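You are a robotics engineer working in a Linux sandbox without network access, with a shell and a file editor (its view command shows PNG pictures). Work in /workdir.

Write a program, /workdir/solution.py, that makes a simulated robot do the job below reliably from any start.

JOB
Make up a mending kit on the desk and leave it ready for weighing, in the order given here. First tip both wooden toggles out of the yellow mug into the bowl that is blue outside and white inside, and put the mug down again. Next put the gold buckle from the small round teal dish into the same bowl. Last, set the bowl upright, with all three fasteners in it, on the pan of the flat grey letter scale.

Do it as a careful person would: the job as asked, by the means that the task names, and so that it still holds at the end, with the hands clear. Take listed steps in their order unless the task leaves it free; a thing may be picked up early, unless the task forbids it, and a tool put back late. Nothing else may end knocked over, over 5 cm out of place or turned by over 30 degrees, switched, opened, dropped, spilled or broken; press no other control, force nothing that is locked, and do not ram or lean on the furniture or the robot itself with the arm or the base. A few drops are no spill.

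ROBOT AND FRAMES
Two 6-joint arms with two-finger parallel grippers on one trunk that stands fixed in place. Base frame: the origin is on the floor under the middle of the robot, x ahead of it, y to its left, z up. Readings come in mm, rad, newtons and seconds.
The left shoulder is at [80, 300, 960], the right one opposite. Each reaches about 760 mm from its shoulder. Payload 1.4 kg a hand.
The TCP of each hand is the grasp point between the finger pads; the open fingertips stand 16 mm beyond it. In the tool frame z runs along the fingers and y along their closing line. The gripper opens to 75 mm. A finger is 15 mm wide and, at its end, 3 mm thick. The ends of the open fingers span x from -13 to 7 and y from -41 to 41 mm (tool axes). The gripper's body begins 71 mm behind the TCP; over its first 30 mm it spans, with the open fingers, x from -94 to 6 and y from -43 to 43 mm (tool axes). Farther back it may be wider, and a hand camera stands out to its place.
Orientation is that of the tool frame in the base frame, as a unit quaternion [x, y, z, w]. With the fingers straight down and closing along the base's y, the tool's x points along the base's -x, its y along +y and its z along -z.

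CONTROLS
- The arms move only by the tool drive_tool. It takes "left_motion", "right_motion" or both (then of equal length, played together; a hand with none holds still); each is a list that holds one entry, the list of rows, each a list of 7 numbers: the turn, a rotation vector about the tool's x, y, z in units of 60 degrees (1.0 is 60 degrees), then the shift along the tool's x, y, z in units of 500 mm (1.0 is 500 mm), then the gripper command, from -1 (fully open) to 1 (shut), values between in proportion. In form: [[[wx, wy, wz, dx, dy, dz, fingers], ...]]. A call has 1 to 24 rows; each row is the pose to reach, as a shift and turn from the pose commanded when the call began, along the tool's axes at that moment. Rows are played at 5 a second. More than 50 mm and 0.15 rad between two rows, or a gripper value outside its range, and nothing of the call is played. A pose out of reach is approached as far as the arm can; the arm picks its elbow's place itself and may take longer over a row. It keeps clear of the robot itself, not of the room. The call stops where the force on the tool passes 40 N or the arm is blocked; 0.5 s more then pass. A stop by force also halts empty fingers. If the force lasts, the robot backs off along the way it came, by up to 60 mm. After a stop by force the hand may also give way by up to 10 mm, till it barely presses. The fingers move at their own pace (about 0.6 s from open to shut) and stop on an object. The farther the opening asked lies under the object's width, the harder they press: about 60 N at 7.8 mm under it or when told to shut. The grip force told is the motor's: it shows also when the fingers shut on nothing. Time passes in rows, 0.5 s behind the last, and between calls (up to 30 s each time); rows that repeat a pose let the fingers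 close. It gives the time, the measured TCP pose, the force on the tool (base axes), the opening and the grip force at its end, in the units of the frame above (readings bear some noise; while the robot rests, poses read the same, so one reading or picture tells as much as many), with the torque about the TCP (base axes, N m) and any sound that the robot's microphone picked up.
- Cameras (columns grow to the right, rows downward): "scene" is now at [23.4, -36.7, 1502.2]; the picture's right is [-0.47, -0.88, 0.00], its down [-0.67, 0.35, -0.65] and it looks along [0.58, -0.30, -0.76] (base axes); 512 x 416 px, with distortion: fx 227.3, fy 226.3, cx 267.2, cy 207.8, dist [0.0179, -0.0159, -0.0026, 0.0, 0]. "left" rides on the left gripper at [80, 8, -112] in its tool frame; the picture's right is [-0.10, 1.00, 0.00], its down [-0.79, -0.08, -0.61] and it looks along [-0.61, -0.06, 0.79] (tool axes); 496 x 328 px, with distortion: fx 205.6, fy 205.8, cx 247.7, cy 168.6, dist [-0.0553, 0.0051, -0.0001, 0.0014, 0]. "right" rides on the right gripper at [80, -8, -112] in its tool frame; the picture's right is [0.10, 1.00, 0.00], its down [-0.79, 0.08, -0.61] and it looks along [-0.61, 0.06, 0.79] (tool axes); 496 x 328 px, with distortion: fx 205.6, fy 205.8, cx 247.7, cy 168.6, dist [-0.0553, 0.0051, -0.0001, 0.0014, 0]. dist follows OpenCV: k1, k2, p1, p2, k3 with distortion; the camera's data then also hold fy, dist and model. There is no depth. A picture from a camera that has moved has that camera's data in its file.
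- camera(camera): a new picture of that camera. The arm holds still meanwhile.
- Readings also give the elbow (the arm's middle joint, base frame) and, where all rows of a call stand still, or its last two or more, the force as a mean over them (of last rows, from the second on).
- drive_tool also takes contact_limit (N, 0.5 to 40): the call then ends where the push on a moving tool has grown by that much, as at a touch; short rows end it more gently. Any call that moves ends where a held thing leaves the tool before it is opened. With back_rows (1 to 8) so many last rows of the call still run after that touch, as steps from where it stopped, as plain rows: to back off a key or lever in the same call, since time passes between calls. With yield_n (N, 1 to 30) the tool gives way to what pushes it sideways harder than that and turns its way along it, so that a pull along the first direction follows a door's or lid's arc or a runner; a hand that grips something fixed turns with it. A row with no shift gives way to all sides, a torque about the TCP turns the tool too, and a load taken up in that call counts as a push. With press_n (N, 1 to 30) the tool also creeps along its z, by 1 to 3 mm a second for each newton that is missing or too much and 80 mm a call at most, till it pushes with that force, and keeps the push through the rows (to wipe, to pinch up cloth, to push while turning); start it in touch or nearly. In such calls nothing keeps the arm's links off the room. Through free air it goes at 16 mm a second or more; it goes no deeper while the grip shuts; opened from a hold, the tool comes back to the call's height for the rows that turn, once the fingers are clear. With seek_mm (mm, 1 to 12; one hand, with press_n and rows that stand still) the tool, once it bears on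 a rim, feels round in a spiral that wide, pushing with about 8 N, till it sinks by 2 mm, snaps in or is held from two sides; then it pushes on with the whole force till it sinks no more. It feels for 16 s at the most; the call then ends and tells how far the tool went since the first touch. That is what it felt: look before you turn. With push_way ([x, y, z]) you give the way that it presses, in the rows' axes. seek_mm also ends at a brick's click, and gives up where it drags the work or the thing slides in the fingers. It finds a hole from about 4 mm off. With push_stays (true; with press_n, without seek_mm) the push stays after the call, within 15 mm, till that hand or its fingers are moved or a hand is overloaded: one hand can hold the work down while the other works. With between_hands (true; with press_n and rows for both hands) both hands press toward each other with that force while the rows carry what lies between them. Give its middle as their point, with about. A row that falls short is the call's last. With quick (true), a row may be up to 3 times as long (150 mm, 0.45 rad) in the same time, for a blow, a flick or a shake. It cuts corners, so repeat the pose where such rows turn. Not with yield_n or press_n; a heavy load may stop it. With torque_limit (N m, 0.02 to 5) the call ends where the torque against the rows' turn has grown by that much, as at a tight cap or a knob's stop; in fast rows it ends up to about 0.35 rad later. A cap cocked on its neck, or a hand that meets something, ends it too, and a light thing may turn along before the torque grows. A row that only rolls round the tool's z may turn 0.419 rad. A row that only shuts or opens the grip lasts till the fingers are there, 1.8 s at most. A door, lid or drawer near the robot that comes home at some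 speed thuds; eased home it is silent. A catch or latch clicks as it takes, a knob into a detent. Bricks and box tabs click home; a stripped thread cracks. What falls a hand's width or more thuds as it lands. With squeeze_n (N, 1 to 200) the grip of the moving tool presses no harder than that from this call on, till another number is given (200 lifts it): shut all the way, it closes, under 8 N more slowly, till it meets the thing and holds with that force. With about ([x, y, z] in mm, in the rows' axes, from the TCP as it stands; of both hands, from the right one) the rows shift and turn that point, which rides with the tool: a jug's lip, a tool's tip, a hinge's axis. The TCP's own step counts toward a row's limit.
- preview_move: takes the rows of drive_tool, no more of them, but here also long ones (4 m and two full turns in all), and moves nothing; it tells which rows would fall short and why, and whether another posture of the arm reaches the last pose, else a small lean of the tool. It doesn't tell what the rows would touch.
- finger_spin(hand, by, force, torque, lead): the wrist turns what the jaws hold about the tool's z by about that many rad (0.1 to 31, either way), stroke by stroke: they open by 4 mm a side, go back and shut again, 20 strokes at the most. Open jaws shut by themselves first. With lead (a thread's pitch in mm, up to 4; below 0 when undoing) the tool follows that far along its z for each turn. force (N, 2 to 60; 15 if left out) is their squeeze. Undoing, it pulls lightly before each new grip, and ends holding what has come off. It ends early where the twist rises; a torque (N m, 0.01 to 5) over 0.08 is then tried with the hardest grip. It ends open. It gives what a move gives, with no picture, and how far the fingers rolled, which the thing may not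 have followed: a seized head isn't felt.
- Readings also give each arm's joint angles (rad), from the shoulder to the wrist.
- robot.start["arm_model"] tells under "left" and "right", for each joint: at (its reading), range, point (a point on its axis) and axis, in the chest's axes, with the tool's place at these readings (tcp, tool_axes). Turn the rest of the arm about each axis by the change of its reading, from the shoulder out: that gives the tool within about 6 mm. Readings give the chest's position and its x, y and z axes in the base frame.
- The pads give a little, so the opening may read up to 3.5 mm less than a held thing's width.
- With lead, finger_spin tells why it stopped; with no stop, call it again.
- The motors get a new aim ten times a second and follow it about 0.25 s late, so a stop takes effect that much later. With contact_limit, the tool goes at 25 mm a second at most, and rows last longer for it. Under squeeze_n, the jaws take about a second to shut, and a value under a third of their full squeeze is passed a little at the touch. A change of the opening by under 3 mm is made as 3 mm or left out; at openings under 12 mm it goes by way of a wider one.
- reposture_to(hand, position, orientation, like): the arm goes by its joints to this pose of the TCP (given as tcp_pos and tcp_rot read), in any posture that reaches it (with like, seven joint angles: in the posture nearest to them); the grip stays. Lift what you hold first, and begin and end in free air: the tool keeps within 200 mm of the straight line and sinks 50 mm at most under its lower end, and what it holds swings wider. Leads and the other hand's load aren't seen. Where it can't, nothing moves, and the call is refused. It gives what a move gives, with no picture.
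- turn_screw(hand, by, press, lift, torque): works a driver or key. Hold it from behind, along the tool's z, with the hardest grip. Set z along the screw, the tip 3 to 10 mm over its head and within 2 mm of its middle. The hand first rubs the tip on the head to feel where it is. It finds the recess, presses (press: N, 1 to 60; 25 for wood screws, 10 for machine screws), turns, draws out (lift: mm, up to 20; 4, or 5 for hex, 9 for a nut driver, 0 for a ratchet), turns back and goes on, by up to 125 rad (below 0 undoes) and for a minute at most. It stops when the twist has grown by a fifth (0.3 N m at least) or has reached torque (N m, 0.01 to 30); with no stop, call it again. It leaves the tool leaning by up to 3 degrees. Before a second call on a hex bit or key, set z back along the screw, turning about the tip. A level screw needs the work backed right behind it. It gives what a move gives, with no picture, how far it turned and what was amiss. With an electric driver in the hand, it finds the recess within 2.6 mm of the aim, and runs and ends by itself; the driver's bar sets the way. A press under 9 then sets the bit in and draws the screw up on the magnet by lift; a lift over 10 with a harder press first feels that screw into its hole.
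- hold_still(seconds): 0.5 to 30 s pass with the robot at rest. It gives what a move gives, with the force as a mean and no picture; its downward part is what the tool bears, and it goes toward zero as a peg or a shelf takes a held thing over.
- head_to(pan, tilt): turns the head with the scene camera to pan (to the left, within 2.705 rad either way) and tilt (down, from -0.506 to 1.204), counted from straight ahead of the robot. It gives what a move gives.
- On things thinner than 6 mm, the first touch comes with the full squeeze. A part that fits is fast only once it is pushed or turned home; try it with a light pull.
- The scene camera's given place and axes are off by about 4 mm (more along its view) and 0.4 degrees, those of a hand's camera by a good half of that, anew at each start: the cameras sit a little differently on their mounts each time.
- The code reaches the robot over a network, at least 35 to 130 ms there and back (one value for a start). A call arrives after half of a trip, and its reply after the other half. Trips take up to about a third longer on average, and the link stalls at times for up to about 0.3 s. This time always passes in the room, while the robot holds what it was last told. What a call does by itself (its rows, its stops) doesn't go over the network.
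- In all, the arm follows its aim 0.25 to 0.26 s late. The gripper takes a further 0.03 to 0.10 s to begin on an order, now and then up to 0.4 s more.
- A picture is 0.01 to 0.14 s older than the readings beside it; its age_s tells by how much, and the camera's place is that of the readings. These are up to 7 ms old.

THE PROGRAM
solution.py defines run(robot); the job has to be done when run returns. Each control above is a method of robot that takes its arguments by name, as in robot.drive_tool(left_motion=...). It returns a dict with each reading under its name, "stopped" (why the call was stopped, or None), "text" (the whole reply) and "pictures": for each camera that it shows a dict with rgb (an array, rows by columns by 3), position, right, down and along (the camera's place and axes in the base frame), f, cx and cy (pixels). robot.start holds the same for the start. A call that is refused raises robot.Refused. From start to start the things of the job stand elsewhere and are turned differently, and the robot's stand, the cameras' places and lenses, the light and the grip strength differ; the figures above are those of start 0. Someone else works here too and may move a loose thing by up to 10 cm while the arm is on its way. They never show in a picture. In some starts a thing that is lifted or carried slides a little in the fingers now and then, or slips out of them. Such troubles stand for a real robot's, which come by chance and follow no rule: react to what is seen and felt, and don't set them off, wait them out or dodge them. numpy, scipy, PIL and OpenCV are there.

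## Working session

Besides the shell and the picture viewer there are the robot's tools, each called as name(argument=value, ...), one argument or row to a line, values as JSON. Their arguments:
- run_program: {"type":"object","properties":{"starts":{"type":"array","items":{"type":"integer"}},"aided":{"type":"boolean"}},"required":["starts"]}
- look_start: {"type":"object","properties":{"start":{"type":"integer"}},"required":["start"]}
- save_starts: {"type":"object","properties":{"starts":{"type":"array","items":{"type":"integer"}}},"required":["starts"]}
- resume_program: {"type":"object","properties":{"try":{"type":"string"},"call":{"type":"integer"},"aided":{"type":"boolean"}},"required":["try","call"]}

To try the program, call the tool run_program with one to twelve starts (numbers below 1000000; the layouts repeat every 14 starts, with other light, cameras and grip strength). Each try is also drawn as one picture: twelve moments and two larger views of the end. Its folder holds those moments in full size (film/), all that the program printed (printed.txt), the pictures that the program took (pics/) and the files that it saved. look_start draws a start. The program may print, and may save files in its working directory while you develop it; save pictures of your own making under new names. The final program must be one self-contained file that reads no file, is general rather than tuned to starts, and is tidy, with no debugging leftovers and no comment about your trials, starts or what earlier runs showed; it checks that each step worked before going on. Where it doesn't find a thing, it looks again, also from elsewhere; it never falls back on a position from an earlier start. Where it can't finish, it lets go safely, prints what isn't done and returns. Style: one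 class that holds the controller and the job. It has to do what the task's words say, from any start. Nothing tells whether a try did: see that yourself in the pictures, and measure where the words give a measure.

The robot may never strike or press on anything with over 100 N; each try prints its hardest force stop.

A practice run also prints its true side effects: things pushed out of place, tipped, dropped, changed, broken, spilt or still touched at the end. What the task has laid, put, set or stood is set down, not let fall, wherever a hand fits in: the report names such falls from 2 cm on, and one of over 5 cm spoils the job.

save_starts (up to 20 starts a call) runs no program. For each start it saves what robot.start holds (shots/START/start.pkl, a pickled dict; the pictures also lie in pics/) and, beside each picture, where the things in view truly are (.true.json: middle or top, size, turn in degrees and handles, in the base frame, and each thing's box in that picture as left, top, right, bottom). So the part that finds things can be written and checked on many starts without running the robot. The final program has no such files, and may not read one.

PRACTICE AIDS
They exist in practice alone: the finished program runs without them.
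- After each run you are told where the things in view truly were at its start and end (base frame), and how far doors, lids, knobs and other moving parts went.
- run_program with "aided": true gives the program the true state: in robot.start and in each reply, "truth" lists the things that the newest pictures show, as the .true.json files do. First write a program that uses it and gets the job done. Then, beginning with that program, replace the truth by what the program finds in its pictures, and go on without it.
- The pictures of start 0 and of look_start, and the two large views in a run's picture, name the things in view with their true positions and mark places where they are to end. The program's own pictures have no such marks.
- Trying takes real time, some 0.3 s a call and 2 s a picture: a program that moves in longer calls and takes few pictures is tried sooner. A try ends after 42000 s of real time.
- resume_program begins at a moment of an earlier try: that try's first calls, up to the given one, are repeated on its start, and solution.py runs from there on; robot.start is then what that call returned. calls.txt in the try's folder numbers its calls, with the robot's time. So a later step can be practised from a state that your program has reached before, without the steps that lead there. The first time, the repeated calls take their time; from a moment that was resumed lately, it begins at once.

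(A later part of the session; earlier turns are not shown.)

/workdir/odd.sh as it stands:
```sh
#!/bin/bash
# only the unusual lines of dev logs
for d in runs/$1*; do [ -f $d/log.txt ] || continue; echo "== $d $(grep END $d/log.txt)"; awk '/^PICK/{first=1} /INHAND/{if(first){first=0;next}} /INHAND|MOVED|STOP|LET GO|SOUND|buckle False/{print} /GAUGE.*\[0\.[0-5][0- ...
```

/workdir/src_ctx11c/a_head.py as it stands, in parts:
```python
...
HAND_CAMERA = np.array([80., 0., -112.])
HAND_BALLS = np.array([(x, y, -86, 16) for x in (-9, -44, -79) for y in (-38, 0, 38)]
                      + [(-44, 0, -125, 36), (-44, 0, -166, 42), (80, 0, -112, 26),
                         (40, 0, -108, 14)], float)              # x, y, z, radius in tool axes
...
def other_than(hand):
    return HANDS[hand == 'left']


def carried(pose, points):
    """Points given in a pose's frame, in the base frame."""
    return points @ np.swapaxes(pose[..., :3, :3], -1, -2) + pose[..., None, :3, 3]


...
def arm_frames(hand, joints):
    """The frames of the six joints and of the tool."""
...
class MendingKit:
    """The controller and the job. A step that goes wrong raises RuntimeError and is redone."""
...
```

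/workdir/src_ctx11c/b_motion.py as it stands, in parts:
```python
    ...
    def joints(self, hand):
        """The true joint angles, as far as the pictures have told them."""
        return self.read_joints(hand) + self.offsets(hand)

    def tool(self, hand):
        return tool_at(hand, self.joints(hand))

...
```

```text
truly, at the end (base frame, mm): mug middle [603.0, -284.0, 807.0], turned -136.0 degrees; cereal bowl middle [730.0, -71.0, 812.0], turned 86.0 degrees; wooden toggle middle [724.0, -75.0, 791.0], turned 127.0 degrees; wooden toggle middle [744.0, -90.0, 791.0], turned 38.0 degrees; belt buckle middle [735.0, -95.0, 799.0], turned 96.0 degrees; letter scale pan top [718.0, -74.0, 778.0], turned -139.0 degrees; empty bobbin middle [326.0, 312.0, 766.0], turned -139.0 degrees; trinket dish middle [351.0, 29.0, 771.0], turned -139.0 degrees; sewing machine middle [372.0, 451.0, 926.0], turned -49.0 degrees; handwheel middle [507.0, 294.0, 975.0], turned to 0.0 degrees (shut 0.0, open 360.0); winder spindle middle [460.0, 348.0, 1033.0], turned to 0.0 degrees (shut 0.0, open 360.0); bobbin cover middle [230.0, 506.0, 830.0], slid to 0.0 (shut 0.0, open 28.0); wound bobbin middle [238.0, 513.0, 822.0], turned -139.0 degrees; needle bar middle [261.0, 533.0, 898.0], slid to 0.3 (shut 0.0, open 22.0); presser foot middle [268.0, 540.0, 848.0], slid to -0.0 (shut 0.0, open 6.0); letter scale tare button middle [608.0, -31.0, 779.0], slid to -0.0 (shut 0.0, open 2.0)
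truly, parts that move: sewing speed dial turns from 0 (shut) to 70 (open) degrees: 0 at the start, 0 to 0 on the way, 0 at the end; stitch selector turns from 0 (shut) to 70 (open) degrees: -0 at the start, -0 to -0 on the way, -0 at the end; sewing machine switch turns from 0 (shut) to 20 (open) degrees: -0 at the start, -0 to -0 on the way, -0 at the end; handwheel turns from 0 (shut) to 360 (open) degrees: 0 at the start, 0 to 0 on the way, 0 at the end; winder spindle turns from 0 (shut) to 360 (open) degrees: 0 at the start, 0 to 0 on the way, 0 at the end; bobbin cover slides from 0 (shut) to 28 (open) mm: 0 at the start, 0 to 0 on the way, 0 at the end; needle bar slides from 0 (shut) to 22 (open) mm: 0.3 at the start, 0.3 to 0.3 on the way, 0.3 at the end; letter scale tare button slides from 0 (shut) to 2 (open) mm: -0 at the start, -0 to -0 on the way, -0 at the end
Trouble: the right arm stopped: out of reach, approached as far as the arm can: row 2 (row 2: the arm would meet the other arm; short by 5.0 mm and 0.0 rad)
Trouble: the right arm stopped: stopped in row 6 (right hand): the held thing left the tool; the commanded pose is now the measured one
Trouble: the bowl has slid in the fingers
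The mending kit stands on the scale.

start 306: the program ran to its end; ended at 155 s after 101 calls; force stops 0; side effects: none; picture: runs/042_start306/film.png
truly, at the start (base frame, mm): mug middle [663.0, -158.0, 807.0], turned -130.0 degrees; cereal bowl middle [561.0, -23.0, 794.0], turned -119.0 degrees; belt buckle middle [367.0, 112.0, 766.0], turned -130.0 degrees; letter scale pan top [746.0, 70.0, 778.0], turned -130.0 degrees; thread spool middle [361.0, 339.0, 787.0], turned -87.0 degrees; stitch selector middle [377.0, 384.0, 965.0], turned to 0.0 degrees (shut 0.0, open 70.0); sewing machine switch middle [393.0, 353.0, 795.0], turned to -0.0 degrees (shut 0.0, open 20.0); empty bobbin middle [296.0, 386.0, 766.0], turned -130.0 degrees; handwheel middle [478.0, 398.0, 975.0], turned to -0.0 degrees (shut 0.0, open 360.0); sewing machine middle [319.0, 530.0, 926.0], turned -40.0 degrees; trinket dish middle [367.0, 112.0, 771.0], turned -130.0 degrees; stapler middle [737.0, 337.0, 776.0], turned -120.0 degrees; stapler arm middle [737.0, 336.0, 801.0], turned to -0.0 degrees (shut 0.0, open 9.0)
truly, at the end (base frame, mm): mug middle [666.0, -153.0, 807.0], turned -128.0 degrees; cereal bowl middle [743.0, 69.0, 812.0], turned -82.0 degrees; belt buckle middle [758.0, 66.0, 788.0], turned -170.0 degrees; letter scale pan top [746.0, 70.0, 778.0], turned -130.0 degrees; thread spool middle [361.0, 339.0, 787.0], turned -87.0 degrees; sewing speed dial middle [377.0, 384.0, 875.0], turned to 0.0 degrees (shut 0.0, open 70.0); stitch selector middle [377.0, 384.0, 965.0], turned to 0.0 degrees (shut 0.0, open 70.0); empty bobbin middle [296.0, 386.0, 766.0], turned -130.0 degrees; trinket dish middle [368.0, 109.0, 771.0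], turned -130.0 degrees; handwheel middle [478.0, 398.0, 975.0], turned to -0.0 degrees (shut 0.0, open 360.0); sewing machine middle [319.0, 530.0, 926.0], turned -40.0 degrees; winder spindle middle [422.0, 444.0, 1033.0], turned to 0.0 degrees (shut 0.0, open 360.0); letter scale tare button middle [631.0, 94.0, 779.0], slid to -0.0 (shut 0.0, open 2.0); stapler middle [737.0, 337.0, 776.0], turned -120.0 degrees
truly, parts that move: stitch selector turns from 0 (shut) to 70 (open) degrees: 0 at the start, 0 to 0 on the way, 0 at the end; sewing machine switch turns from 0 (shut) to 20 (open) degrees: -0 at the start, -0 to -0 on the way, -0 at the end; handwheel turns from 0 (shut) to 360 (open) degrees: -0 at the start, -0 to -0 on the way, -0 at the end; stapler arm turns from 0 (shut) to 9 (open) degrees: -0 at the start, -0 to -0 on the way, -0 at the end; charger contact 1 slides from 0 (shut) to 4 (open) mm: -0 at the start, -0 to -0 on the way, -0 at the end; charger contact 2 slides from 0 (shut) to 4 (open) mm: -0 at the start, -0 to -0 on the way, -0 at the end; sewing speed dial turns from 0 (shut) to 70 (open) degrees: 0 at the start, 0 to 0 on the way, 0 at the end; letter scale tare button slides from 0 (shut) to 2 (open) mm: -0 at the start, -0 to -0 on the way, -0 at the end
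The mending kit stands on the scale.

start 307: the program ran to its end; ended at 148 s after 92 calls; force stops 0; side effects: none; picture: runs/042_start307/film.png
truly, at the start (base frame, mm): mug middle [461.0, -151.0, 807.0], turned 177.0 degrees; cereal bowl middle [494.0, 90.0, 794.0], turned -84.0 degrees; belt buckle middle [502.0, 247.0, 766.0], turned 177.0 degrees; letter scale pan top [693.0, -82.0, 778.0], turned 177.0 degrees; trinket dish middle [502.0, 247.0, 771.0], turned 177.0 degrees; ink pad middle [457.0, -531.0, 766.0], turned -93.0 degrees; rubber stamp middle [537.0, -536.0, 794.0], turned -93.0 degrees; thread spool middle [680.0, 387.0, 787.0], turned -141.0 degrees; battery charger middle [684.0, -324.0, 776.0], turned -93.0 degrees; charger contact 1 middle [715.0, -293.0, 790.0], slid to -0.0 (shut 0.0, open 4.0); sewing machine switch middle [711.0, 371.0, 795.0], turned to -0.0 degrees (shut 0.0, open 20.0); stitch selector middle [727.0, 402.0, 965.0], turned to 0.0 degrees (shut 0.0, open 70.0); payment slip middle [645.0, -562.0, 760.0], turned -93.0 degrees; letter scale tare button middle [644.0, 25.0, 779.0], slid to -0.0 (shut 0.0, open 2.0); letter scale middle [694.0, -64.0, 769.0], turned 177.0 degrees; handwheel middle [797.0, 328.0, 975.0], turned to -0.0 degrees (shut 0.0, open 360.0)
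truly, at the end (base frame, mm): mug middle [463.0, -152.0, 807.0], turned 179.0 degrees; cereal bowl middle [701.0, -80.0, 812.0], turned -141.0 degrees; wooden toggle middle [684.0, -90.0, 791.0], turned 96.0 degrees; wooden toggle middle [698.0, -64.0, 791.0], turned 83.0 degrees; belt buckle middle [708.0, -94.0, 788.0], turned 17.0 degrees; letter scale pan top [693.0, -82.0, 778.0], turned 177.0 degrees; trinket dish middle [502.0, 247.0, 771.0], turned 177.0 degrees; ink pad middle [457.0, -531.0, 766.0], turned -93.0 degrees; flat battery middle [644.0, -417.0, 766.0], turned -180.0 degrees; battery charger middle [684.0, -324.0, 776.0], turned -93.0 degrees; thread spool middle [680.0, 387.0, 787.0], turned -141.0 degrees; rubber stamp middle [537.0, -536.0, 794.0], turned -93.0 degrees; flat battery middle [642.0, -445.0, 766.0], turned 171.0 degrees; sewing machine switch middle [711.0, 371.0, 795.0], turned to -0.0 degrees (shut 0.0, open 20.0); letter scale tare button middle [644.0, 25.0, 779.0], slid to -0.0 (shut 0.0, open 2.0); sewing speed dial middle [726.0, 402.0, 875.0], turned to 0.0 degrees (shut 0.0, open 70.0)
truly, parts that move: charger contact 1 slides from 0 (shut) to 4 (open) mm: -0 at the start, -0 to -0 on the way, -0 at the end; sewing machine switch turns from 0 (shut) to 20 (open) degrees: -0 at the start, -0 to -0 on the way, -0 at the end; stitch selector turns from 0 (shut) to 70 (open) degrees: 0 at the start, 0 to 0 on the way, 0 at the end; letter scale tare button slides from 0 (shut) to 2 (open) mm: -0 at the start, -0 to -0 on the way, -0 at the end; handwheel turns from 0 (shut) to 360 (open) degrees: -0 at the start, -0 to -0 on the way, -0 at the end; charger contact 2 slides from 0 (shut) to 4 (open) mm: -0 at the start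, -0 to -0 on the way, -0 at the end; charger contact 3 slides from 0 (shut) to 4 (open) mm: -0 at the start, -0 to -0 on the way, -0 at the end; charger contact 4 slides from 0 (shut) to 4 (open) mm: -0 at the start, -0 to -0 on the way, -0 at the end
The mending kit stands on the scale.

start 308: the program ran to its end; ended at 182 s after 109 calls; force stops 0; side effects: none; picture: runs/042_start308/film.png
truly, at the start (base frame, mm): mug middle [564.0, -308.0, 807.0], turned -142.0 degrees; cereal bowl middle [438.0, -146.0, 794.0], turned -140.0 degrees; belt buckle middle [329.0, 16.0, 766.0], turned -142.0 degrees; letter scale pan top [691.0, -102.0, 778.0], turned -142.0 degrees; stitch selector middle [394.0, 281.0, 965.0], turned to 0.0 degrees (shut 0.0, open 70.0); winder spindle middle [450.0, 330.0, 1033.0], turned to 0.0 degrees (shut 0.0, open 360.0); sewing speed dial middle [394.0, 281.0, 875.0], turned to 0.0 degrees (shut 0.0, open 70.0); handwheel middle [495.0, 273.0, 975.0], turned to -0.0 degrees (shut 0.0, open 360.0); sewing machine middle [366.0, 436.0, 926.0], turned -52.0 degrees; sewing start key middle [235.0, 504.0, 950.0], slid to -0.0 (shut 0.0, open 3.0); thread spool middle [369.0, 240.0, 787.0], turned -99.0 degrees; needle bar middle [259.0, 523.0, 898.0], slid to 0.3 (shut 0.0, open 22.0); sewing machine switch middle [403.0, 248.0, 795.0], turned to -0.0 degrees (shut 0.0, open 20.0); empty bobbin middle [315.0, 299.0, 766.0], turned -142.0 degrees; presser foot lever middle [240.0, 567.0, 965.0], turned to 0.1 degrees (shut 0.0, open 50.0); bobbin cover middle [226.0, 497.0, 830.0], slid to 0.0 (shut 0.0, open 28.0)
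truly, at the end (base frame, mm): mug middle [567.0, -307.0, 807.0], turned -140.0 degrees; cereal bowl middle [697.0, -109.0, 812.0], turned -159.0 degrees; belt buckle middle [716.0, -111.0, 795.0], turned 84.0 degrees; letter scale pan top [691.0, -102.0, 778.0], turned -142.0 degrees; stitch selector middle [394.0, 281.0, 965.0], turned to 0.0 degrees (shut 0.0, open 70.0); winder spindle middle [450.0, 330.0, 1033.0], turned to 0.0 degrees (shut 0.0, open 360.0); sewing speed dial middle [394.0, 281.0, 875.0], turned to 0.0 degrees (shut 0.0, open 70.0); handwheel middle [495.0, 273.0, 975.0], turned to -0.0 degrees (shut 0.0, open 360.0); sewing machine middle [366.0, 436.0, 926.0], turned -52.0 degrees; sewing start key middle [235.0, 504.0, 950.0], slid to -0.0 (shut 0.0, open 3.0); thread spool middle [369.0, 240.0, 787.0], turned -99.0 degrees; needle bar middle [259.0, 523.0, 898.0], slid to 0.3 (shut 0.0, open 22.0); sewing machine switch middle [403.0, 248.0, 795.0], turned to -0.0 degrees (shut 0.0, open 20.0); empty bobbin middle [315.0, 299.0, 766.0], turned -142.0 degrees; presser foot lever middle [240.0, 567.0, 965.0], turned to 0.1 degrees (shut 0.0, open 50.0); wound bobbin middle [235.0, 503.0, 822.0], turned -142.0 degrees
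truly, parts that move: stitch selector turns from 0 (shut) to 70 (open) degrees: 0 at the start, 0 to 0 on the way, 0 at the end; winder spindle turns from 0 (shut) to 360 (open) degrees: 0 at the start, 0 to 0 on the way, 0 at the end; sewing speed dial turns from 0 (shut) to 70 (open) degrees: 0 at the start, 0 to 0 on the way, 0 at the end; handwheel turns from 0 (shut) to 360 (open) degrees: -0 at the start, -0 to -0 on the way, -0 at the end; sewing start key slides from 0 (shut) to 3 (open) mm: -0 at the start, -0 to -0 on the way, -0 at the end; needle bar slides from 0 (shut) to 22 (open) mm: 0.3 at the start, 0.3 to 0.3 on the way, 0.3 at the end; sewing machine switch turns from 0 (shut) to 20 (open) degrees: -0 at the start, -0 to -0 on the way, -0 at the end; presser foot lever turns from 0 (shut) to 50 (open) degrees: 0.1 at the start, 0.1 to 0.1 on the way, 0.1 at the end
Trouble: the bowl has slid in the fingers
The mending kit stands on the scale.

start 309: the program ran to its end; ended at 144 s after 89 calls; force stops 0; side effects: none; picture: runs/042_start309/film.png
truly, at the start (base frame, mm): mug middle [600.0, -203.0, 807.0], turned -138.0 degrees; cereal bowl middle [460.0, -95.0, 794.0], turned 116.0 degrees; belt buckle middle [345.0, 105.0, 766.0], turned -138.0 degrees; letter scale pan top [714.0, 11.0, 778.0], turned -138.0 degrees; thread spool middle [369.0, 330.0, 787.0], turned -95.0 degrees; sewing machine switch middle [403.0, 340.0, 795.0], turned to -0.0 degrees (shut 0.0, open 20.0); sewing speed dial middle [391.0, 373.0, 875.0], turned to 0.0 degrees (shut 0.0, open 70.0); stitch selector middle [391.0, 373.0, 965.0], turned to 0.0 degrees (shut 0.0, open 70.0); trinket dish middle [345.0, 105.0, 771.0],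 turned -138.0 degrees; handwheel middle [493.0, 372.0, 975.0], turned to -0.0 degrees (shut 0.0, open 360.0); empty bobbin middle [312.0, 386.0, 766.0], turned -138.0 degrees; sewing machine middle [354.0, 525.0, 926.0], turned -48.0 degrees; letter scale tare button middle [603.0, 51.0, 779.0], slid to -0.0 (shut 0.0, open 2.0); stapler middle [742.0, 277.0, 776.0], turned -128.0 degrees; stapler arm middle [741.0, 276.0, 801.0], turned to -0.0 degrees (shut 0.0, open 9.0); letter scale middle [702.0, 24.0, 769.0], turned -138.0 degrees
truly, at the end (base frame, mm): mug middle [606.0, -204.0, 807.0], turned -135.0 degrees; cereal bowl middle [710.0, 12.0, 812.0], turned 154.0 degrees; letter scale pan top [714.0, 11.0, 778.0], turned -138.0 degrees; trinket dish middle [345.0, 103.0, 771.0], turned -138.0 degrees; thread spool middle [369.0, 330.0, 787.0], turned -95.0 degrees; sewing machine switch middle [403.0, 340.0, 795.0], turned to -0.0 degrees (shut 0.0, open 20.0); sewing speed dial middle [391.0, 373.0, 875.0], turned to 0.0 degrees (shut 0.0, open 70.0); stitch selector middle [391.0, 373.0, 965.0], turned to 0.0 degrees (shut 0.0, open 70.0); empty bobbin middle [312.0, 386.0, 766.0], turned -138.0 degrees; letter scale tare button middle [603.0, 51.0, 779.0], slid to -0.0 (shut 0.0, open 2.0); sewing machine middle [354.0, 525.0, 926.0], turned -48.0 degrees; letter scale middle [702.0, 24.0, 769.0], turned -138.0 degrees; stapler middle [742.0, 277.0, 776.0], turned -128.0 degrees; stapler arm middle [741.0, 276.0, 801.0], turned to -0.0 degrees (shut 0.0, open 9.0); sewing machine cord middle [644.0, 497.0, 775.0]; bobbin cover middle [210.0, 577.0, 830.0], slid to 0.0 (shut 0.0, open 28.0)
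truly, parts that move: sewing machine switch turns from 0 (shut) to 20 (open) degrees: -0 at the start, -0 to -0 on the way, -0 at the end; sewing speed dial turns from 0 (shut) to 70 (open) degrees: 0 at the start, 0 to 0 on the way, 0 at the end; stitch selector turns from 0 (shut) to 70 (open) degrees: 0 at the start, 0 to 0 on the way, 0 at the end; handwheel turns from 0 (shut) to 360 (open) degrees: -0 at the start, -0 to -0 on the way, -0 at the end; letter scale tare button slides from 0 (shut) to 2 (open) mm: -0 at the start, -0 to -0 on the way, -0 at the end; stapler arm turns from 0 (shut) to 9 (open) degrees: -0 at the start, -0 to -0 on the way, -0 at the end; charger contact 1 slides from 0 (shut) to 4 (open) mm: -0 at the start, -0 to -0 on the way, -0 at the end; charger contact 2 slides from 0 (shut) to 4 (open) mm: -0 at the start, -0 to -0 on the way, -0 at the end
The mending kit stands on the scale.

start 310: the program ran to its end; ended at 161 s after 95 calls; force stops 0; side effects: none; picture: runs/042_start310/film.png
truly, at the start (base frame, mm): mug middle [581.0, -204.0, 807.0], turned -140.0 degrees; cereal bowl middle [411.0, -40.0, 794.0], turned -62.0 degrees; belt buckle middle [338.0, 114.0, 766.0], turned -140.0 degrees; letter scale pan top [703.0, 5.0, 778.0], turned -140.0 degrees; thread spool middle [372.0, 338.0, 787.0], turned -97.0 degrees; sewing machine switch middle [406.0, 347.0, 795.0], turned to -0.0 degrees (shut 0.0, open 20.0); stitch selector middle [396.0, 380.0, 965.0], turned to 0.0 degrees (shut 0.0, open 70.0); empty bobbin middle [317.0, 396.0, 766.0], turned -140.0 degrees; trinket dish middle [338.0, 114.0, 771.0], turned -140.0 degrees; handwheel middle [498.0, 375.0, 975.0], turned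 to -0.0 degrees (shut 0.0, open 360.0); sewing machine middle [365.0, 534.0, 926.0], turned -50.0 degrees; letter scale tare button middle [595.0, 49.0, 779.0], slid to -0.0 (shut 0.0, open 2.0); stapler middle [743.0, 270.0, 776.0], turned -130.0 degrees; stapler arm middle [742.0, 268.0, 801.0], turned to -0.0 degrees (shut 0.0, open 9.0); letter scale middle [692.0, 18.0, 769.0], turned -140.0 degrees
truly, at the end (base frame, mm): mug middle [584.0, -203.0, 807.0], turned -141.0 degrees; cereal bowl middle [700.0, 4.0, 812.0], turned -12.0 degrees; wooden toggle middle [702.0, -24.0, 797.0], turned 89.0 degrees; belt buckle middle [711.0, 3.0, 788.0], turned 162.0 degrees; letter scale pan top [703.0, 5.0, 778.0], turned -140.0 degrees; thread spool middle [372.0, 338.0, 787.0], turned -97.0 degrees; sewing speed dial middle [396.0, 380.0, 875.0], turned to 0.0 degrees (shut 0.0, open 70.0); stitch selector middle [396.0, 380.0, 965.0], turned to 0.0 degrees (shut 0.0, open 70.0); empty bobbin middle [317.0, 396.0, 766.0], turned -140.0 degrees; trinket dish middle [339.0, 109.0, 771.0], turned -140.0 degrees; sewing machine middle [365.0, 534.0, 926.0], turned -50.0 degrees; letter scale tare button middle [595.0, 49.0, 779.0], slid to -0.0 (shut 0.0, open 2.0); letter scale middle [692.0, 18.0, 769.0], turned -140.0 degrees; sewing machine cord middle [654.0, 493.0, 775.0]; stapler middle [743.0, 270.0, 776.0], turned -130.0 degrees; stapler arm middle [742.0, 268.0, 801.0], turned to -0.0 degrees (shut 0.0, open 9.0)
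truly, parts that move: sewing machine switch turns from 0 (shut) to 20 (open) degrees: -0 at the start, -0 to -0 on the way, -0 at the end; stitch selector turns from 0 (shut) to 70 (open) degrees: 0 at the start, 0 to 0 on the way, 0 at the end; handwheel turns from 0 (shut) to 360 (open) degrees: -0 at the start, -0 to -0 on the way, -0 at the end; letter scale tare button slides from 0 (shut) to 2 (open) mm: -0 at the start, -0 to -0 on the way, -0 at the end; stapler arm turns from 0 (shut) to 9 (open) degrees: -0 at the start, -0 to -0 on the way, -0 at the end; charger contact 1 slides from 0 (shut) to 4 (open) mm: -0 at the start, -0 to -0 on the way, -0 at the end; charger contact 2 slides from 0 (shut) to 4 (open) mm: -0 at the start, -0 to -0 on the way, -0 at the end; sewing speed dial turns from 0 (shut) to 70 (open) degrees: 0 at the start, 0 to 0 on the way, 0 at the end
The mending kit stands on the scale.

start 311: the program ran to its end; ended at 161 s after 94 calls; force stops 0; side effects: none; picture: runs/042_start311/film.png
truly, at the start (base frame, mm): mug middle [542.0, -210.0, 807.0], turned -177.0 degrees; cereal bowl middle [505.0, -16.0, 794.0], turned 137.0 degrees; belt buckle middle [536.0, 190.0, 766.0], turned -177.0 degrees; letter scale pan top [765.0, -115.0, 778.0], turned -177.0 degrees; trinket dish middle [536.0, 190.0, 771.0], turned -177.0 degrees; thread spool middle [697.0, 350.0, 787.0], turned -134.0 degrees; sewing machine switch middle [730.0, 337.0, 795.0], turned to -0.0 degrees (shut 0.0, open 20.0); stitch selector middle [741.0, 369.0, 965.0], turned to 0.0 degrees (shut 0.0, open 70.0); ink pad middle [582.0, -589.0, 766.0], turned -87.0 degrees; rubber stamp middle [662.0, -584.0, 794.0], turned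 -87.0 degrees; flat battery middle [754.0, -453.0, 766.0], turned -173.0 degrees; battery charger middle [784.0, -357.0, 776.0], turned -87.0 degrees; flat battery middle [756.0, -481.0, 766.0], turned 178.0 degrees; charger contact 1 middle [811.0, -322.0, 790.0], slid to -0.0 (shut 0.0, open 4.0); charger contact 2 middle [813.0, -344.0, 790.0], slid to -0.0 (shut 0.0, open 4.0); handwheel middle [820.0, 305.0, 975.0], turned to -0.0 degrees (shut 0.0, open 360.0)
truly, at the end (base frame, mm): mug middle [537.0, -215.0, 807.0], turned -176.0 degrees; cereal bowl middle [766.0, -120.0, 812.0], turned 104.0 degrees; wooden toggle middle [774.0, -87.0, 799.0], turned -154.0 degrees; wooden toggle middle [758.0, -104.0, 791.0], turned 161.0 degrees; belt buckle middle [774.0, -132.0, 788.0], turned 31.0 degrees; letter scale pan top [765.0, -115.0, 778.0], turned -177.0 degrees; trinket dish middle [536.0, 190.0, 771.0], turned -177.0 degrees; thread spool middle [697.0, 350.0, 787.0], turned -134.0 degrees; sewing machine switch middle [730.0, 337.0, 795.0], turned to -0.0 degrees (shut 0.0, open 20.0); empty bobbin middle [687.0, 429.0, 766.0], turned -177.0 degrees; sewing speed dial middle [741.0, 369.0, 875.0], turned to 0.0 degrees (shut 0.0, open 70.0); stitch selector middle [741.0, 369.0, 965.0], turned to 0.0 degrees (shut 0.0, open 70.0); ink pad middle [582.0, -589.0, 766.0], turned -87.0 degrees; letter scale middle [764.0, -97.0, 769.0], turned -177.0 degrees; battery charger middle [784.0, -357.0, 776.0], turned -87.0 degrees; rubber stamp middle [662.0, -584.0, 794.0], turned -87.0 degrees
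truly, parts that move: sewing machine switch turns from 0 (shut) to 20 (open) degrees: -0 at the start, -0 to -0 on the way, -0 at the end; stitch selector turns from 0 (shut) to 70 (open) degrees: 0 at the start, 0 to 0 on the way, 0 at the end; charger contact 1 slides from 0 (shut) to 4 (open) mm: -0 at the start, -0 to -0 on the way, -0 at the end; charger contact 2 slides from 0 (shut) to 4 (open) mm: -0 at the start, -0 to -0 on the way, -0 at the end; handwheel turns from 0 (shut) to 360 (open) degrees: -0 at the start, -0 to -0 on the way, -0 at the end; letter scale tare button slides from 0 (shut) to 2 (open) mm: -0 at the start, -0 to -0 on the way, -0 at the end; charger contact 3 slides from 0 (shut) to 4 (open) mm: -0 at the start, -0 to -0 on the way, -0 at the end; charger contact 4 slides from 0 (shut) to 4 (open) mm: -0 at the start, -0 to -0 on the way, -0 at the end
The mending kit stands on the scale.

start 312: the program ran to its end; ended at 213 s after 127 calls; force stops 0; side effects: none; picture: runs/042_start312/film.png
truly, at the start (base frame, mm): mug middle [669.0, 262.0, 807.0], turned -89.0 degrees; cereal bowl middle [490.0, 250.0, 794.0], turned 135.0 degrees; belt buckle middle [268.0, 271.0, 766.0], turned -89.0 degrees; letter scale pan top [581.0, 488.0, 778.0], turned -89.0 degrees; trinket dish middle [268.0, 271.0, 771.0], turned -89.0 degrees; stitch selector middle [97.0, 483.0, 965.0], turned to 0.0 degrees (shut 0.0, open 70.0); handwheel middle [164.0, 559.0, 975.0], turned to -0.0 degrees (shut 0.0, open 360.0); letter scale tare button middle [479.0, 431.0, 779.0], slid to -0.0 (shut 0.0, open 2.0); winder spindle middle [92.0, 557.0, 1033.0], turned to 0.0 degrees (shut 0.0, open 360.0); sewing machine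 middle [-43.0, 554.0, 926.0], turned 1.0 degrees; letter scale middle [564.0, 488.0, 769.0], turned -89.0 degrees; stapler middle [399.0, 684.0, 776.0], turned -79.0 degrees; stapler arm middle [399.0, 683.0, 801.0], turned to -0.0 degrees (shut 0.0, open 9.0)
truly, at the end (base frame, mm): mug middle [653.0, 254.0, 807.0], turned -141.0 degrees; cereal bowl middle [590.0, 493.0, 812.0], turned -171.0 degrees; wooden toggle middle [583.0, 482.0, 791.0], turned 163.0 degrees; wooden toggle middle [578.0, 505.0, 791.0], turned -177.0 degrees; belt buckle middle [604.0, 503.0, 794.0], turned 109.0 degrees; letter scale pan top [581.0, 488.0, 778.0], turned -89.0 degrees; trinket dish middle [269.0, 275.0, 771.0], turned -89.0 degrees; sewing speed dial middle [97.0, 483.0, 875.0], turned to 0.0 degrees (shut 0.0, open 70.0); handwheel middle [164.0, 559.0, 975.0], turned to -0.0 degrees (shut 0.0, open 360.0); letter scale middle [564.0, 488.0, 769.0], turned -89.0 degrees; winder spindle middle [92.0, 557.0, 1033.0], turned to 0.0 degrees (shut 0.0, open 360.0); stapler middle [399.0, 684.0, 776.0], turned -79.0 degrees; stapler arm middle [399.0, 683.0, 801.0], turned to -0.0 degrees (shut 0.0, open 9.0); sewing machine middle [-43.0, 554.0, 926.0], turned 1.0 degrees
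truly, parts that move: stitch selector turns from 0 (shut) to 70 (open) degrees: 0 at the start, 0 to 0 on the way, 0 at the end; handwheel turns from 0 (shut) to 360 (open) degrees: -0 at the start, -0 to -0 on the way, -0 at the end; letter scale tare button slides from 0 (shut) to 2 (open) mm: -0 at the start, -0 to -0 on the way, -0 at the end; winder spindle turns from 0 (shut) to 360 (open) degrees: 0 at the start, 0 to 0 on the way, 0 at the end; stapler arm turns from 0 (shut) to 9 (open) degrees: -0 at the start, -0 to -0 on the way, -0 at the end; charger contact 1 slides from 0 (shut) to 4 (open) mm: -0 at the start, -0 to -0 on the way, -0 at the end; charger contact 2 slides from 0 (shut) to 4 (open) mm: -0 at the start, -0 to -0 on the way, -0 at the end; charger contact 3 slides from 0 (shut) to 4 (open) mm: -0 at the start, -0 to -0 on the way, -0 at the end
The mending kit stands on the scale.

start 313: the program ran to its end; ended at 188 s after 115 calls; force stops 0; side effects: none; picture: runs/042_start313/film.png
truly, at the start (base frame, mm): mug middle [622.0, -290.0, 807.0], turned -140.0 degrees; cereal bowl middle [472.0, -142.0, 794.0], turned -95.0 degrees; belt buckle middle [379.0, 28.0, 766.0], turned -140.0 degrees; letter scale pan top [744.0, -81.0, 778.0], turned -140.0 degrees; empty bobbin middle [357.0, 310.0, 766.0], turned -140.0 degrees; thread spool middle [412.0, 252.0, 787.0], turned -97.0 degrees; stitch selector middle [436.0, 294.0, 965.0], turned to 0.0 degrees (shut 0.0, open 70.0); sewing machine switch middle [446.0, 261.0, 795.0], turned to -0.0 degrees (shut 0.0, open 20.0); sewing machine middle [405.0, 448.0, 926.0], turned -50.0 degrees; handwheel middle [538.0, 289.0, 975.0], turned to -0.0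 degrees (shut 0.0, open 360.0); trinket dish middle [379.0, 28.0, 771.0], turned -140.0 degrees; winder spindle middle [491.0, 344.0, 1033.0], turned to 0.0 degrees (shut 0.0, open 360.0); bobbin cover middle [263.0, 505.0, 830.0], slid to 0.0 (shut 0.0, open 28.0); wound bobbin middle [271.0, 512.0, 822.0], turned -140.0 degrees; needle bar middle [295.0, 532.0, 898.0], slid to 0.3 (shut 0.0, open 22.0); presser foot middle [302.0, 538.0, 848.0], slid to -0.0 (shut 0.0, open 6.0)
truly, at the end (base frame, mm): mug middle [626.0, -289.0, 807.0], turned -137.0 degrees; cereal bowl middle [739.0, -85.0, 812.0], turned -115.0 degrees; wooden toggle middle [719.0, -63.0, 798.0], turned -45.0 degrees; wooden toggle middle [752.0, -94.0, 791.0], turned -106.0 degrees; belt buckle middle [737.0, -100.0, 794.0], turned 93.0 degrees; letter scale pan top [744.0, -81.0, 778.0], turned -140.0 degrees; trinket dish middle [380.0, 23.0, 771.0], turned -140.0 degrees; sewing machine middle [405.0, 448.0, 926.0], turned -50.0 degrees; handwheel middle [538.0, 289.0, 975.0], turned to -0.0 degrees (shut 0.0, open 360.0); winder spindle middle [491.0, 344.0, 1033.0], turned to 0.0 degrees (shut 0.0, open 360.0); bobbin cover middle [263.0, 505.0, 830.0], slid to 0.0 (shut 0.0, open 28.0); wound bobbin middle [271.0, 512.0, 822.0], turned -140.0 degrees; needle bar middle [295.0, 532.0, 898.0], slid to 0.3 (shut 0.0, open 22.0); presser foot middle [302.0, 538.0, 848.0], slid to -0.0 (shut 0.0, open 6.0); letter scale tare button middle [635.0, -37.0, 779.0], slid to -0.0 (shut 0.0, open 2.0); letter scale middle [732.0, -67.0, 769.0], turned -140.0 degrees
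truly, parts that move: stitch selector turns from 0 (shut) to 70 (open) degrees: 0 at the start, 0 to 0 on the way, 0 at the end; sewing machine switch turns from 0 (shut) to 20 (open) degrees: -0 at the start, -0 to -0 on the way, -0 at the end; handwheel turns from 0 (shut) to 360 (open) degrees: -0 at the start, -0 to -0 on the way, -0 at the end; winder spindle turns from 0 (shut) to 360 (open) degrees: 0 at the start, 0 to 0 on the way, 0 at the end; bobbin cover slides from 0 (shut) to 28 (open) mm: 0 at the start, 0 to 0 on the way, 0 at the end; needle bar slides from 0 (shut) to 22 (open) mm: 0.3 at the start, 0.3 to 0.3 on the way, 0.3 at the end; presser foot slides from 0 (shut) to 6 (open) mm: -0 at the start, -0 to -0 on the way, -0 at the end; letter scale tare button slides from 0 (shut) to 2 (open) mm: -0 at the start, -0 to -0 on the way, -0 at the end
Trouble: the right arm stopped: out of reach, approached as far as the arm can: row 4 (row 4: the arm would meet the other arm; short by 10.0 mm and 0.0 rad)
The mending kit stands on the scale.
```

```bash
cd /workdir && cp -r src src_ctx11c && ./odd.sh 042
```

```text
== runs/042_start301 END t 148.7 calls 95
#80 GAUGE [-0.  0. -0.] [ 0. -0. -0.] tcp at [20. 67. 52.] [0.26] tilt 1 true 1
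#86 GAUGE [-1. -0.  0.] [1. 0. 1.] tcp at [28. 64. 55.] [0.29] tilt 1 true 1
  contents (462,0) (561,459)
== runs/042_start303 END t 201.7 calls 128
  INHAND #19 mug tilt-off 5 loc [30.  5. 49.] w 13.5
  STOP close_in 19 something holds the right arm back
LET GO 19
  INHAND #22 mug tilt-off 0 loc [23.  3. 51.] w 13.5
#115 GAUGE [-3.  0. -1.] [ 0. -2. -1.] tcp at [30. 64. 54.] [0.0] tilt 3 true 2
  contents (0,0) (0,0) (0,0) (550,0) (403,959)
== runs/042_start304 END t 164.5 calls 101
  INHAND #23 mug tilt-off -4 loc [-12.  -2.  54.] w 13.6
  INHAND #25 mug tilt-off 4 loc [-27.  -3.  42.] w 13.6
  INHAND #27 mug tilt-off -3 loc [-20.  -2.  46.] w 13.6
  INHAND #30 mug tilt-off 2 loc [-20.  -2.  48.] w 13.6
  MOVED #44 mug [ 22. -89.  -1.] tcp-to-it 495
  contents (459,0) (577,381)
== runs/042_start305 END t 255.5 calls 159
LET GO 50
  STOP 104 clock: 175.4 | left_tcp_pos: [288.7, 216.0, 882.7] | left_tcp_rot: [0.057, 0.998, -0.001, -0.004] | left_wrist_force: [-0.7, 0.7, -0.4] | l
LET GO 104
  MOVED #121 buckle [8. 4. 2.] tcp-to-it 97
LET GO 123
#146 GAUGE [ 0. -0.  0.] [ 0. -1.  1.] tcp at [  2. -70.  52.] [0.19] tilt 2 true 1
  contents (545,0) (548,0) (557,0) (563,0) (280,1017)
== runs/042_start306 END t 154.9 calls 101
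#78 GAUGE [-5. -2. -0.] [-2. -1.  0.] tcp at [22. 65. 57.] [0.53] tilt 3 true 3
  INHAND #80 bowl tilt-off 9 loc [ 46. -50.  29.] w 4.2
  INHAND #87 bowl tilt-off -0 loc [ 39. -44.  29.] w 4.2
  contents (541,0) (506,326)
== runs/042_start307 END t 147.4 calls 92
  MOVED #51 buckle [ 6. -1.  0.] tcp-to-it 17
#83 GAUGE [0. 0. 1.] [-0.  0.  0.] tcp at [ 31. -60.  52.] [0.23] tilt 0 true 1
  contents (528,0) (515,304)
== runs/042_start308 END t 182.3 calls 109
  MOVED #72 buckle [-6.  2. -1.] tcp-to-it 80
LET GO 74
  INHAND #75 bowl tilt-off -0 loc [53. 52. 31.] w 2.7
#97 GAUGE [-0.  2.  1.] [ 4. -0.  5.] tcp at [  2. -68.  52.] [0.0] tilt 1 true 1
#100 GAUGE [ 1.  0. -1.] [ 1. -0.  1.] tcp at [  1. -68.  52.] [0.26] tilt 0 true 1
  contents (576,0) (583,331)
== runs/042_start309 END t 143.7 calls 89
  contents (532,0) (712,427)
== runs/042_start310 END t 160.7 calls 95
#82 GAUGE [ 0.  0. -0.] [ 0.  0. -0.] tcp at [37. 59. 52.] [0.0] tilt 1 true 1
  contents (470,0) (556,408)
== runs/042_start311 END t 160.6 calls 94
  INHAND #25 mug tilt-off 4 loc [-13.   1.  48.] w 13.5
  INHAND #29 mug tilt-off 0 loc [-10.  -4.  50.] w 13.5
  MOVED #32 mug [-5. -1. -7.] tcp-to-it 50
  contents (561,0) (556,394)
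== runs/042_start312 END t 212.9 calls 127
  MOVED #31 bowl [-20.  48.   0.] tcp-to-it 176
LET GO 121
  contents (545,0) (532,438)
== runs/042_start313 END t 188.3 calls 115
  INHAND #23 mug tilt-off 5 loc [-5. -3. 56.] w 13.4
LET GO 48
  contents (526,0) (528,0) (554,0) (491,0) (376,705)
```

```bash
cd /workdir && sed -n 1,26p runs/042_start303/log.txt | cut -c1-170; python3 - <<'E'
import pickle,numpy as np
L=pickle.load(open('runs/042_start303/log.pkl','rb'))
for i in range(12,24):
    n,kw,o=L[i]
    t=[t for t in o.get('truth') or [] if t['name']=='mug']
    print(i+1,n[:5],len(kw.get('right_motion',[[]])[0]),o.get('right_tcp_pos'),o.get('right_wrist_force'),[(x['centre'],x['yaw'],x['tilt'],x['foot_top_z']) for x in t])
E
```

```text
#1 look scene: bowl[-3.  4.] dish[-3.  5.] mug[-5.  7.]+4deg scale[-2.  5.] (scale 0.95) (mugness 0.82)
PICK mug t 0.0
#4 look right: bowl[7. 6.] mug[8. 8.]+2deg (mugness 0.95)
#5 settle right [-0.1 -0.3 -5.1] -> [-0.6  0.2 -1.2] in 1 tcp [ 603. -239.  866.]
#7 look scene: bowl[7. 6.] dish[5. 7.] mug[8. 8.]+2deg scale[11.  8.] (scale 1.09) (mugness 0.82)
#8 look right: bowl[7. 5.] mug[7. 8.]+2deg (mugness 0.94)
#10 fingers right 46 -> 45.9 err [-0.8  0.4 -1.8] -> [-0.8  0.9 -1.6] F [3.0, 1.0, -0.2]
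#11 settle right [-0.5  0.4  2.5] -> [-0.9 -0.5  0.9] in 2 tcp [ 625. -208.  822.]
#14 look right: bowl[7. 5.] mug[7. 9.]+2deg (mugness 0.94)
#15 settle right [-0.6 -0.1  0.8] -> [-0.6 -0.1  0.8] in 0 tcp [ 625. -207.  822.]
#16 fingers right 0 -> 13.5 err [-0.6 -0.1  0.8] -> [-1.3 -0.1 -0.1] F [3.0, -1.2, 0.4]
  INHAND #17 mug tilt-off -0 loc [-11.   0.  39.] w 13.5
#18 GAUGE [ 1.  0. -1.] [-0. -0. -0.] tcp at [67. -0. 61.] [0.95] tilt 0 true 0
#18 settle right [ 0.8  0.6 -1.6] -> [ 0.8  0.6 -1.6] in 0 tcp [ 627. -206.  844.]
  offsets right [-0.  -0.1  0.3 -2.3 -2.2 -1.7] lean 52 w 13.5
  INHAND #19 mug tilt-off 5 loc [30.  5. 49.] w 13.5
  STOP close_in 19 something holds the right arm back
LET GO 19
#20 fingers right 0 -> 13.5 err [12.2  2.  23.5] -> [12.2  1.9 23.5] F [-8.3, 1.6, -0.1]
  INHAND #22 mug tilt-off 0 loc [23.  3. 51.] w 13.5
#21 settle right [ 8.4  9.6 21.3] -> [ 4.3  3.6 10.7] in 4 tcp [ 630. -204.  856.]
#26 GAUGE [-32.   1. -14.] [ 1. -2. -5.] tcp at [59. -1. 95.] [0.95] tilt 3 true 3
#30 fingers right 24 -> 23.7 err [0.1 0.2 0.3] -> [-0.   0.2  0.1] F [-0.2, 0.1, 0.7]
#31 fingers right 46 -> 45.6 err [-0.   0.2  0.1] -> [-1.4 -0.3 -0.9] F [-3.6, -0.9, 0.5]
#36 look scene: bowl[7. 5.] dish[4. 6.] mug[8. 7.]+6deg scale[11.  8.] (scale 1.12) (mugness 0.83)
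#39 look right: bowl[7. 7.] dish[5. 5.] mug[7. 7.]+4deg (mugness 0.89)
13 drive 2 [620.1, -213.7, 816.0] [0.5, 0.1, 1.8] [([646.0, -177.0, 807.0], -128.0, 0, [760.0, 855.0])]
14 camer 0 None None [([646.0, -177.0, 807.0], -128.0, 0, [760.0, 855.0])]
15 drive 2 [619.4, -211.5, 815.6] [0.6, -1.3, 1.9] [([646.0, -177.0, 807.0], -128.0, 0, [760.0, 855.0])]
16 drive 3 [618.7, -211.5, 814.7] [3.0, -1.2, 0.4] [([646.0, -177.0, 807.0], -127.0, 0, [760.0, 855.0])]
17 drive 6 [620.8, -210.8, 838.2] [9.1, -0.5, -4.9] [([648.0, -176.0, 829.0], -127.0, 0, [782.0, 877.0])]
18 camer 0 None None [([648.0, -176.0, 829.0], -127.0, 0, [782.0, 877.0])]
19 drive 8 [626.9, -209.7, 863.2] [-8.6, 1.3, -1.3] [([640.0, -183.0, 816.0], -114.0, 10, [758.0, 873.0])]
20 drive 3 [626.9, -209.8, 863.2] [-8.3, 1.6, -0.1] [([640.0, -183.0, 815.0], -114.0, 10, [758.0, 873.0])]
21 drive 8 [628.4, -202.3, 860.3] [4.9, -1.2, 0.3] [([645.0, -177.0, 814.0], -126.0, 9, [757.0, 872.0])]
22 drive 2 [626.1, -208.2, 852.3] [6.2, -1.2, 2.0] [([646.0, -179.0, 810.0], -127.0, 3, [759.0, 861.0])]
23 drive 2 [624.4, -209.2, 850.7] [1.2, 0.0, 2.1] [([646.0, -179.0, 809.0], -127.0, 3, [760.0, 858.0])]
24 drive 2 [624.0, -209.9, 850.3] [-2.5, 0.1, 3.3] [([646.0, -179.0, 809.0], -127.0, 3, [760.0, 858.0])]
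```

```bash
cd /workdir && for s in 308 305; do grep -n -A16 "PICK bowl" runs/042_start$s/log.txt | grep -v "look\|settle" | head -12 | cut -c1-150; done; cat > t_meet.py <<'E'
from replay import *
import os
for d in sorted(glob.glob('runs/0[234]*/log.pkl')):
    L=pickle.load(open(d,'rb'));last=-9
    for i,(n,kw,o) in enumerate(L):
        if 'meet the other arm' in o['text'] and i>last+3:
            last=i;h='left' if 'left_motion' in kw else 'right'
            k=MendingKit(types.SimpleNamespace(start=o));k.things={}
            k.distance=lambda p,n:np.full(p.shape[:-1],1e3)
            *fr,tool=arm_frames(h,k.joints(h));*f2,t2=arm_frames(other_than(h),k.joints(other_than(h)))
            P=lambda fr,t:np.vstack([carried(t,np.array([(0,0,-20),(-44,0,-110),HAND_CAMERA])),fr[3][:3,3],fr[2][:3,3]])
            D=np.linalg.norm(P(fr,tool)[:,None]-P(f2,t2),axis=-1);j=np.unravel_index(D.argmin(),D.shape)
            body=carried(tool,HAND_BALLS[:,:3]);ap=(np.linalg.norm(body[:,None]-P(f2,t2),axis=-1)-(65,90,45,70,80)).min(1)-HAND_BALLS[:,3]
            print(d[5:17],i+1,h,'model gap %.0f'%ap.min(),'nearest',[int(x) for x in j],D.min().round(),'tcp',tool[:3,3].round(),t2[:3,3].round())
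E
python3 t_meet.py | tail -12
```

```text
48:PICK bowl t 109.8
53-#70 fingers right 46 -> 45.8 err [0.5 0.1 0.3] -> [-0.2  0.1  0.7] F [2.1, 0.7, 0.5]
55-  MOVED #72 buckle [-6.  2. -1.] tcp-to-it 80
56-#72 fingers right 0 -> 9.9 err [-0.9 -0.9 -0.3] -> [1.  1.1 0.7] F [-2.3, -0.5, 2.5]
57-  INHAND #73 bowl tilt-off 6 loc [53. 52. 31.] w 2.7
58-#74 GAUGE [-21.   1. -11.] [ -3. -10.   7.] tcp at [ 10. -72.  75.] [0.9] tilt 9 true 9
59-LET GO 74
60-  INHAND #75 bowl tilt-off -0 loc [53. 52. 31.] w 2.7
61-#75 fingers right 0 -> 2.7 err [ 9.2  2.5 10.3] -> [ 9.3  2.5 10.2] F [1.4, -0.9, -2.7]
62-#78 fingers right 13 -> 12.6 err [-0.4 -0.8 -0.4] -> [-0.8  0.1 -0.6] F [0.2, 0.2, -0.7]
63-#79 fingers right 46 -> 45.8 err [-0.8  0.1 -0.6] -> [-0.7 -0.2 -0.6] F [-0.2, 1.7, -0.4]
--
66:PICK bowl t 153.2
71-#101 fingers right 46 -> 46.0 err [-0.6 -1.2 -1.8] -> [-0.5 -0.9 -1.5] F [1.9, 0.6, -1.4]
73-#103 fingers right 0 -> 10.0 err [-1.1 -0.5  0.9] -> [0.6 1.  2.5] F [-2.9, -0.9, 2.1]
74-  STOP 104 clock: 175.4 | left_tcp_pos: [288.7, 216.0, 882.7] | left_tcp_rot: [0.057, 0.998, -0.001, -0.004] | left_wrist_force: [-0.7, 0.7, -0.4] 
75-  INHAND #104 bowl tilt-off -3 loc [60. 62. 41.] w 0.0
76-LET GO 104
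77-#105 fingers right 0 -> 0.0 err [0. 0. 0.] -> [0. 0. 0.] F [-0.2, 0.1, -1.0]
80:PICK bowl t 184.9
85-#119 fingers right 46 -> 45.6 err [-0.1  0.  -1.9] -> [-0.1  0.  -1.5] F [2.4, 1.9, -2.1]
87-  MOVED #121 buckle [8. 4. 2.] tcp-to-it 97
88-#121 fingers right 0 -> 10.6 err [-0.2 -1.1 -0.3] -> [0.8 0.5 0.5] F [-1.6, -0.2, 0.7]
89-  INHAND #122 bowl tilt-off 3 loc [ 52. -57.  39.] w 2.8
023_start133 81 right model gap -15 nearest [1, 0] 117.0 tcp [343. 147. 810.] [391. 259. 882.]
023_start133 106 right model gap -15 nearest [1, 0] 118.0 tcp [343. 145. 808.] [391. 259. 882.]
023_start133 133 right model gap -18 nearest [1, 0] 115.0 tcp [345. 151. 812.] [391. 260. 882.]
023_start133 156 right model gap -16 nearest [1, 0] 116.0 tcp [343. 148. 810.] [391. 260. 882.]
023_start133 180 right model gap -16 nearest [1, 0] 117.0 tcp [346. 147. 811.] [391. 260. 882.]Traceback (most recent call last):
  File "/workdir/t_meet.py", line 8, in <module>
    k=MendingKit(types.SimpleNamespace(start=o));k.things={}
  File "<string>", line 374, in __init__
  File "<string>", line 387, in read_tool
KeyError: 'left_tcp_rot'
```

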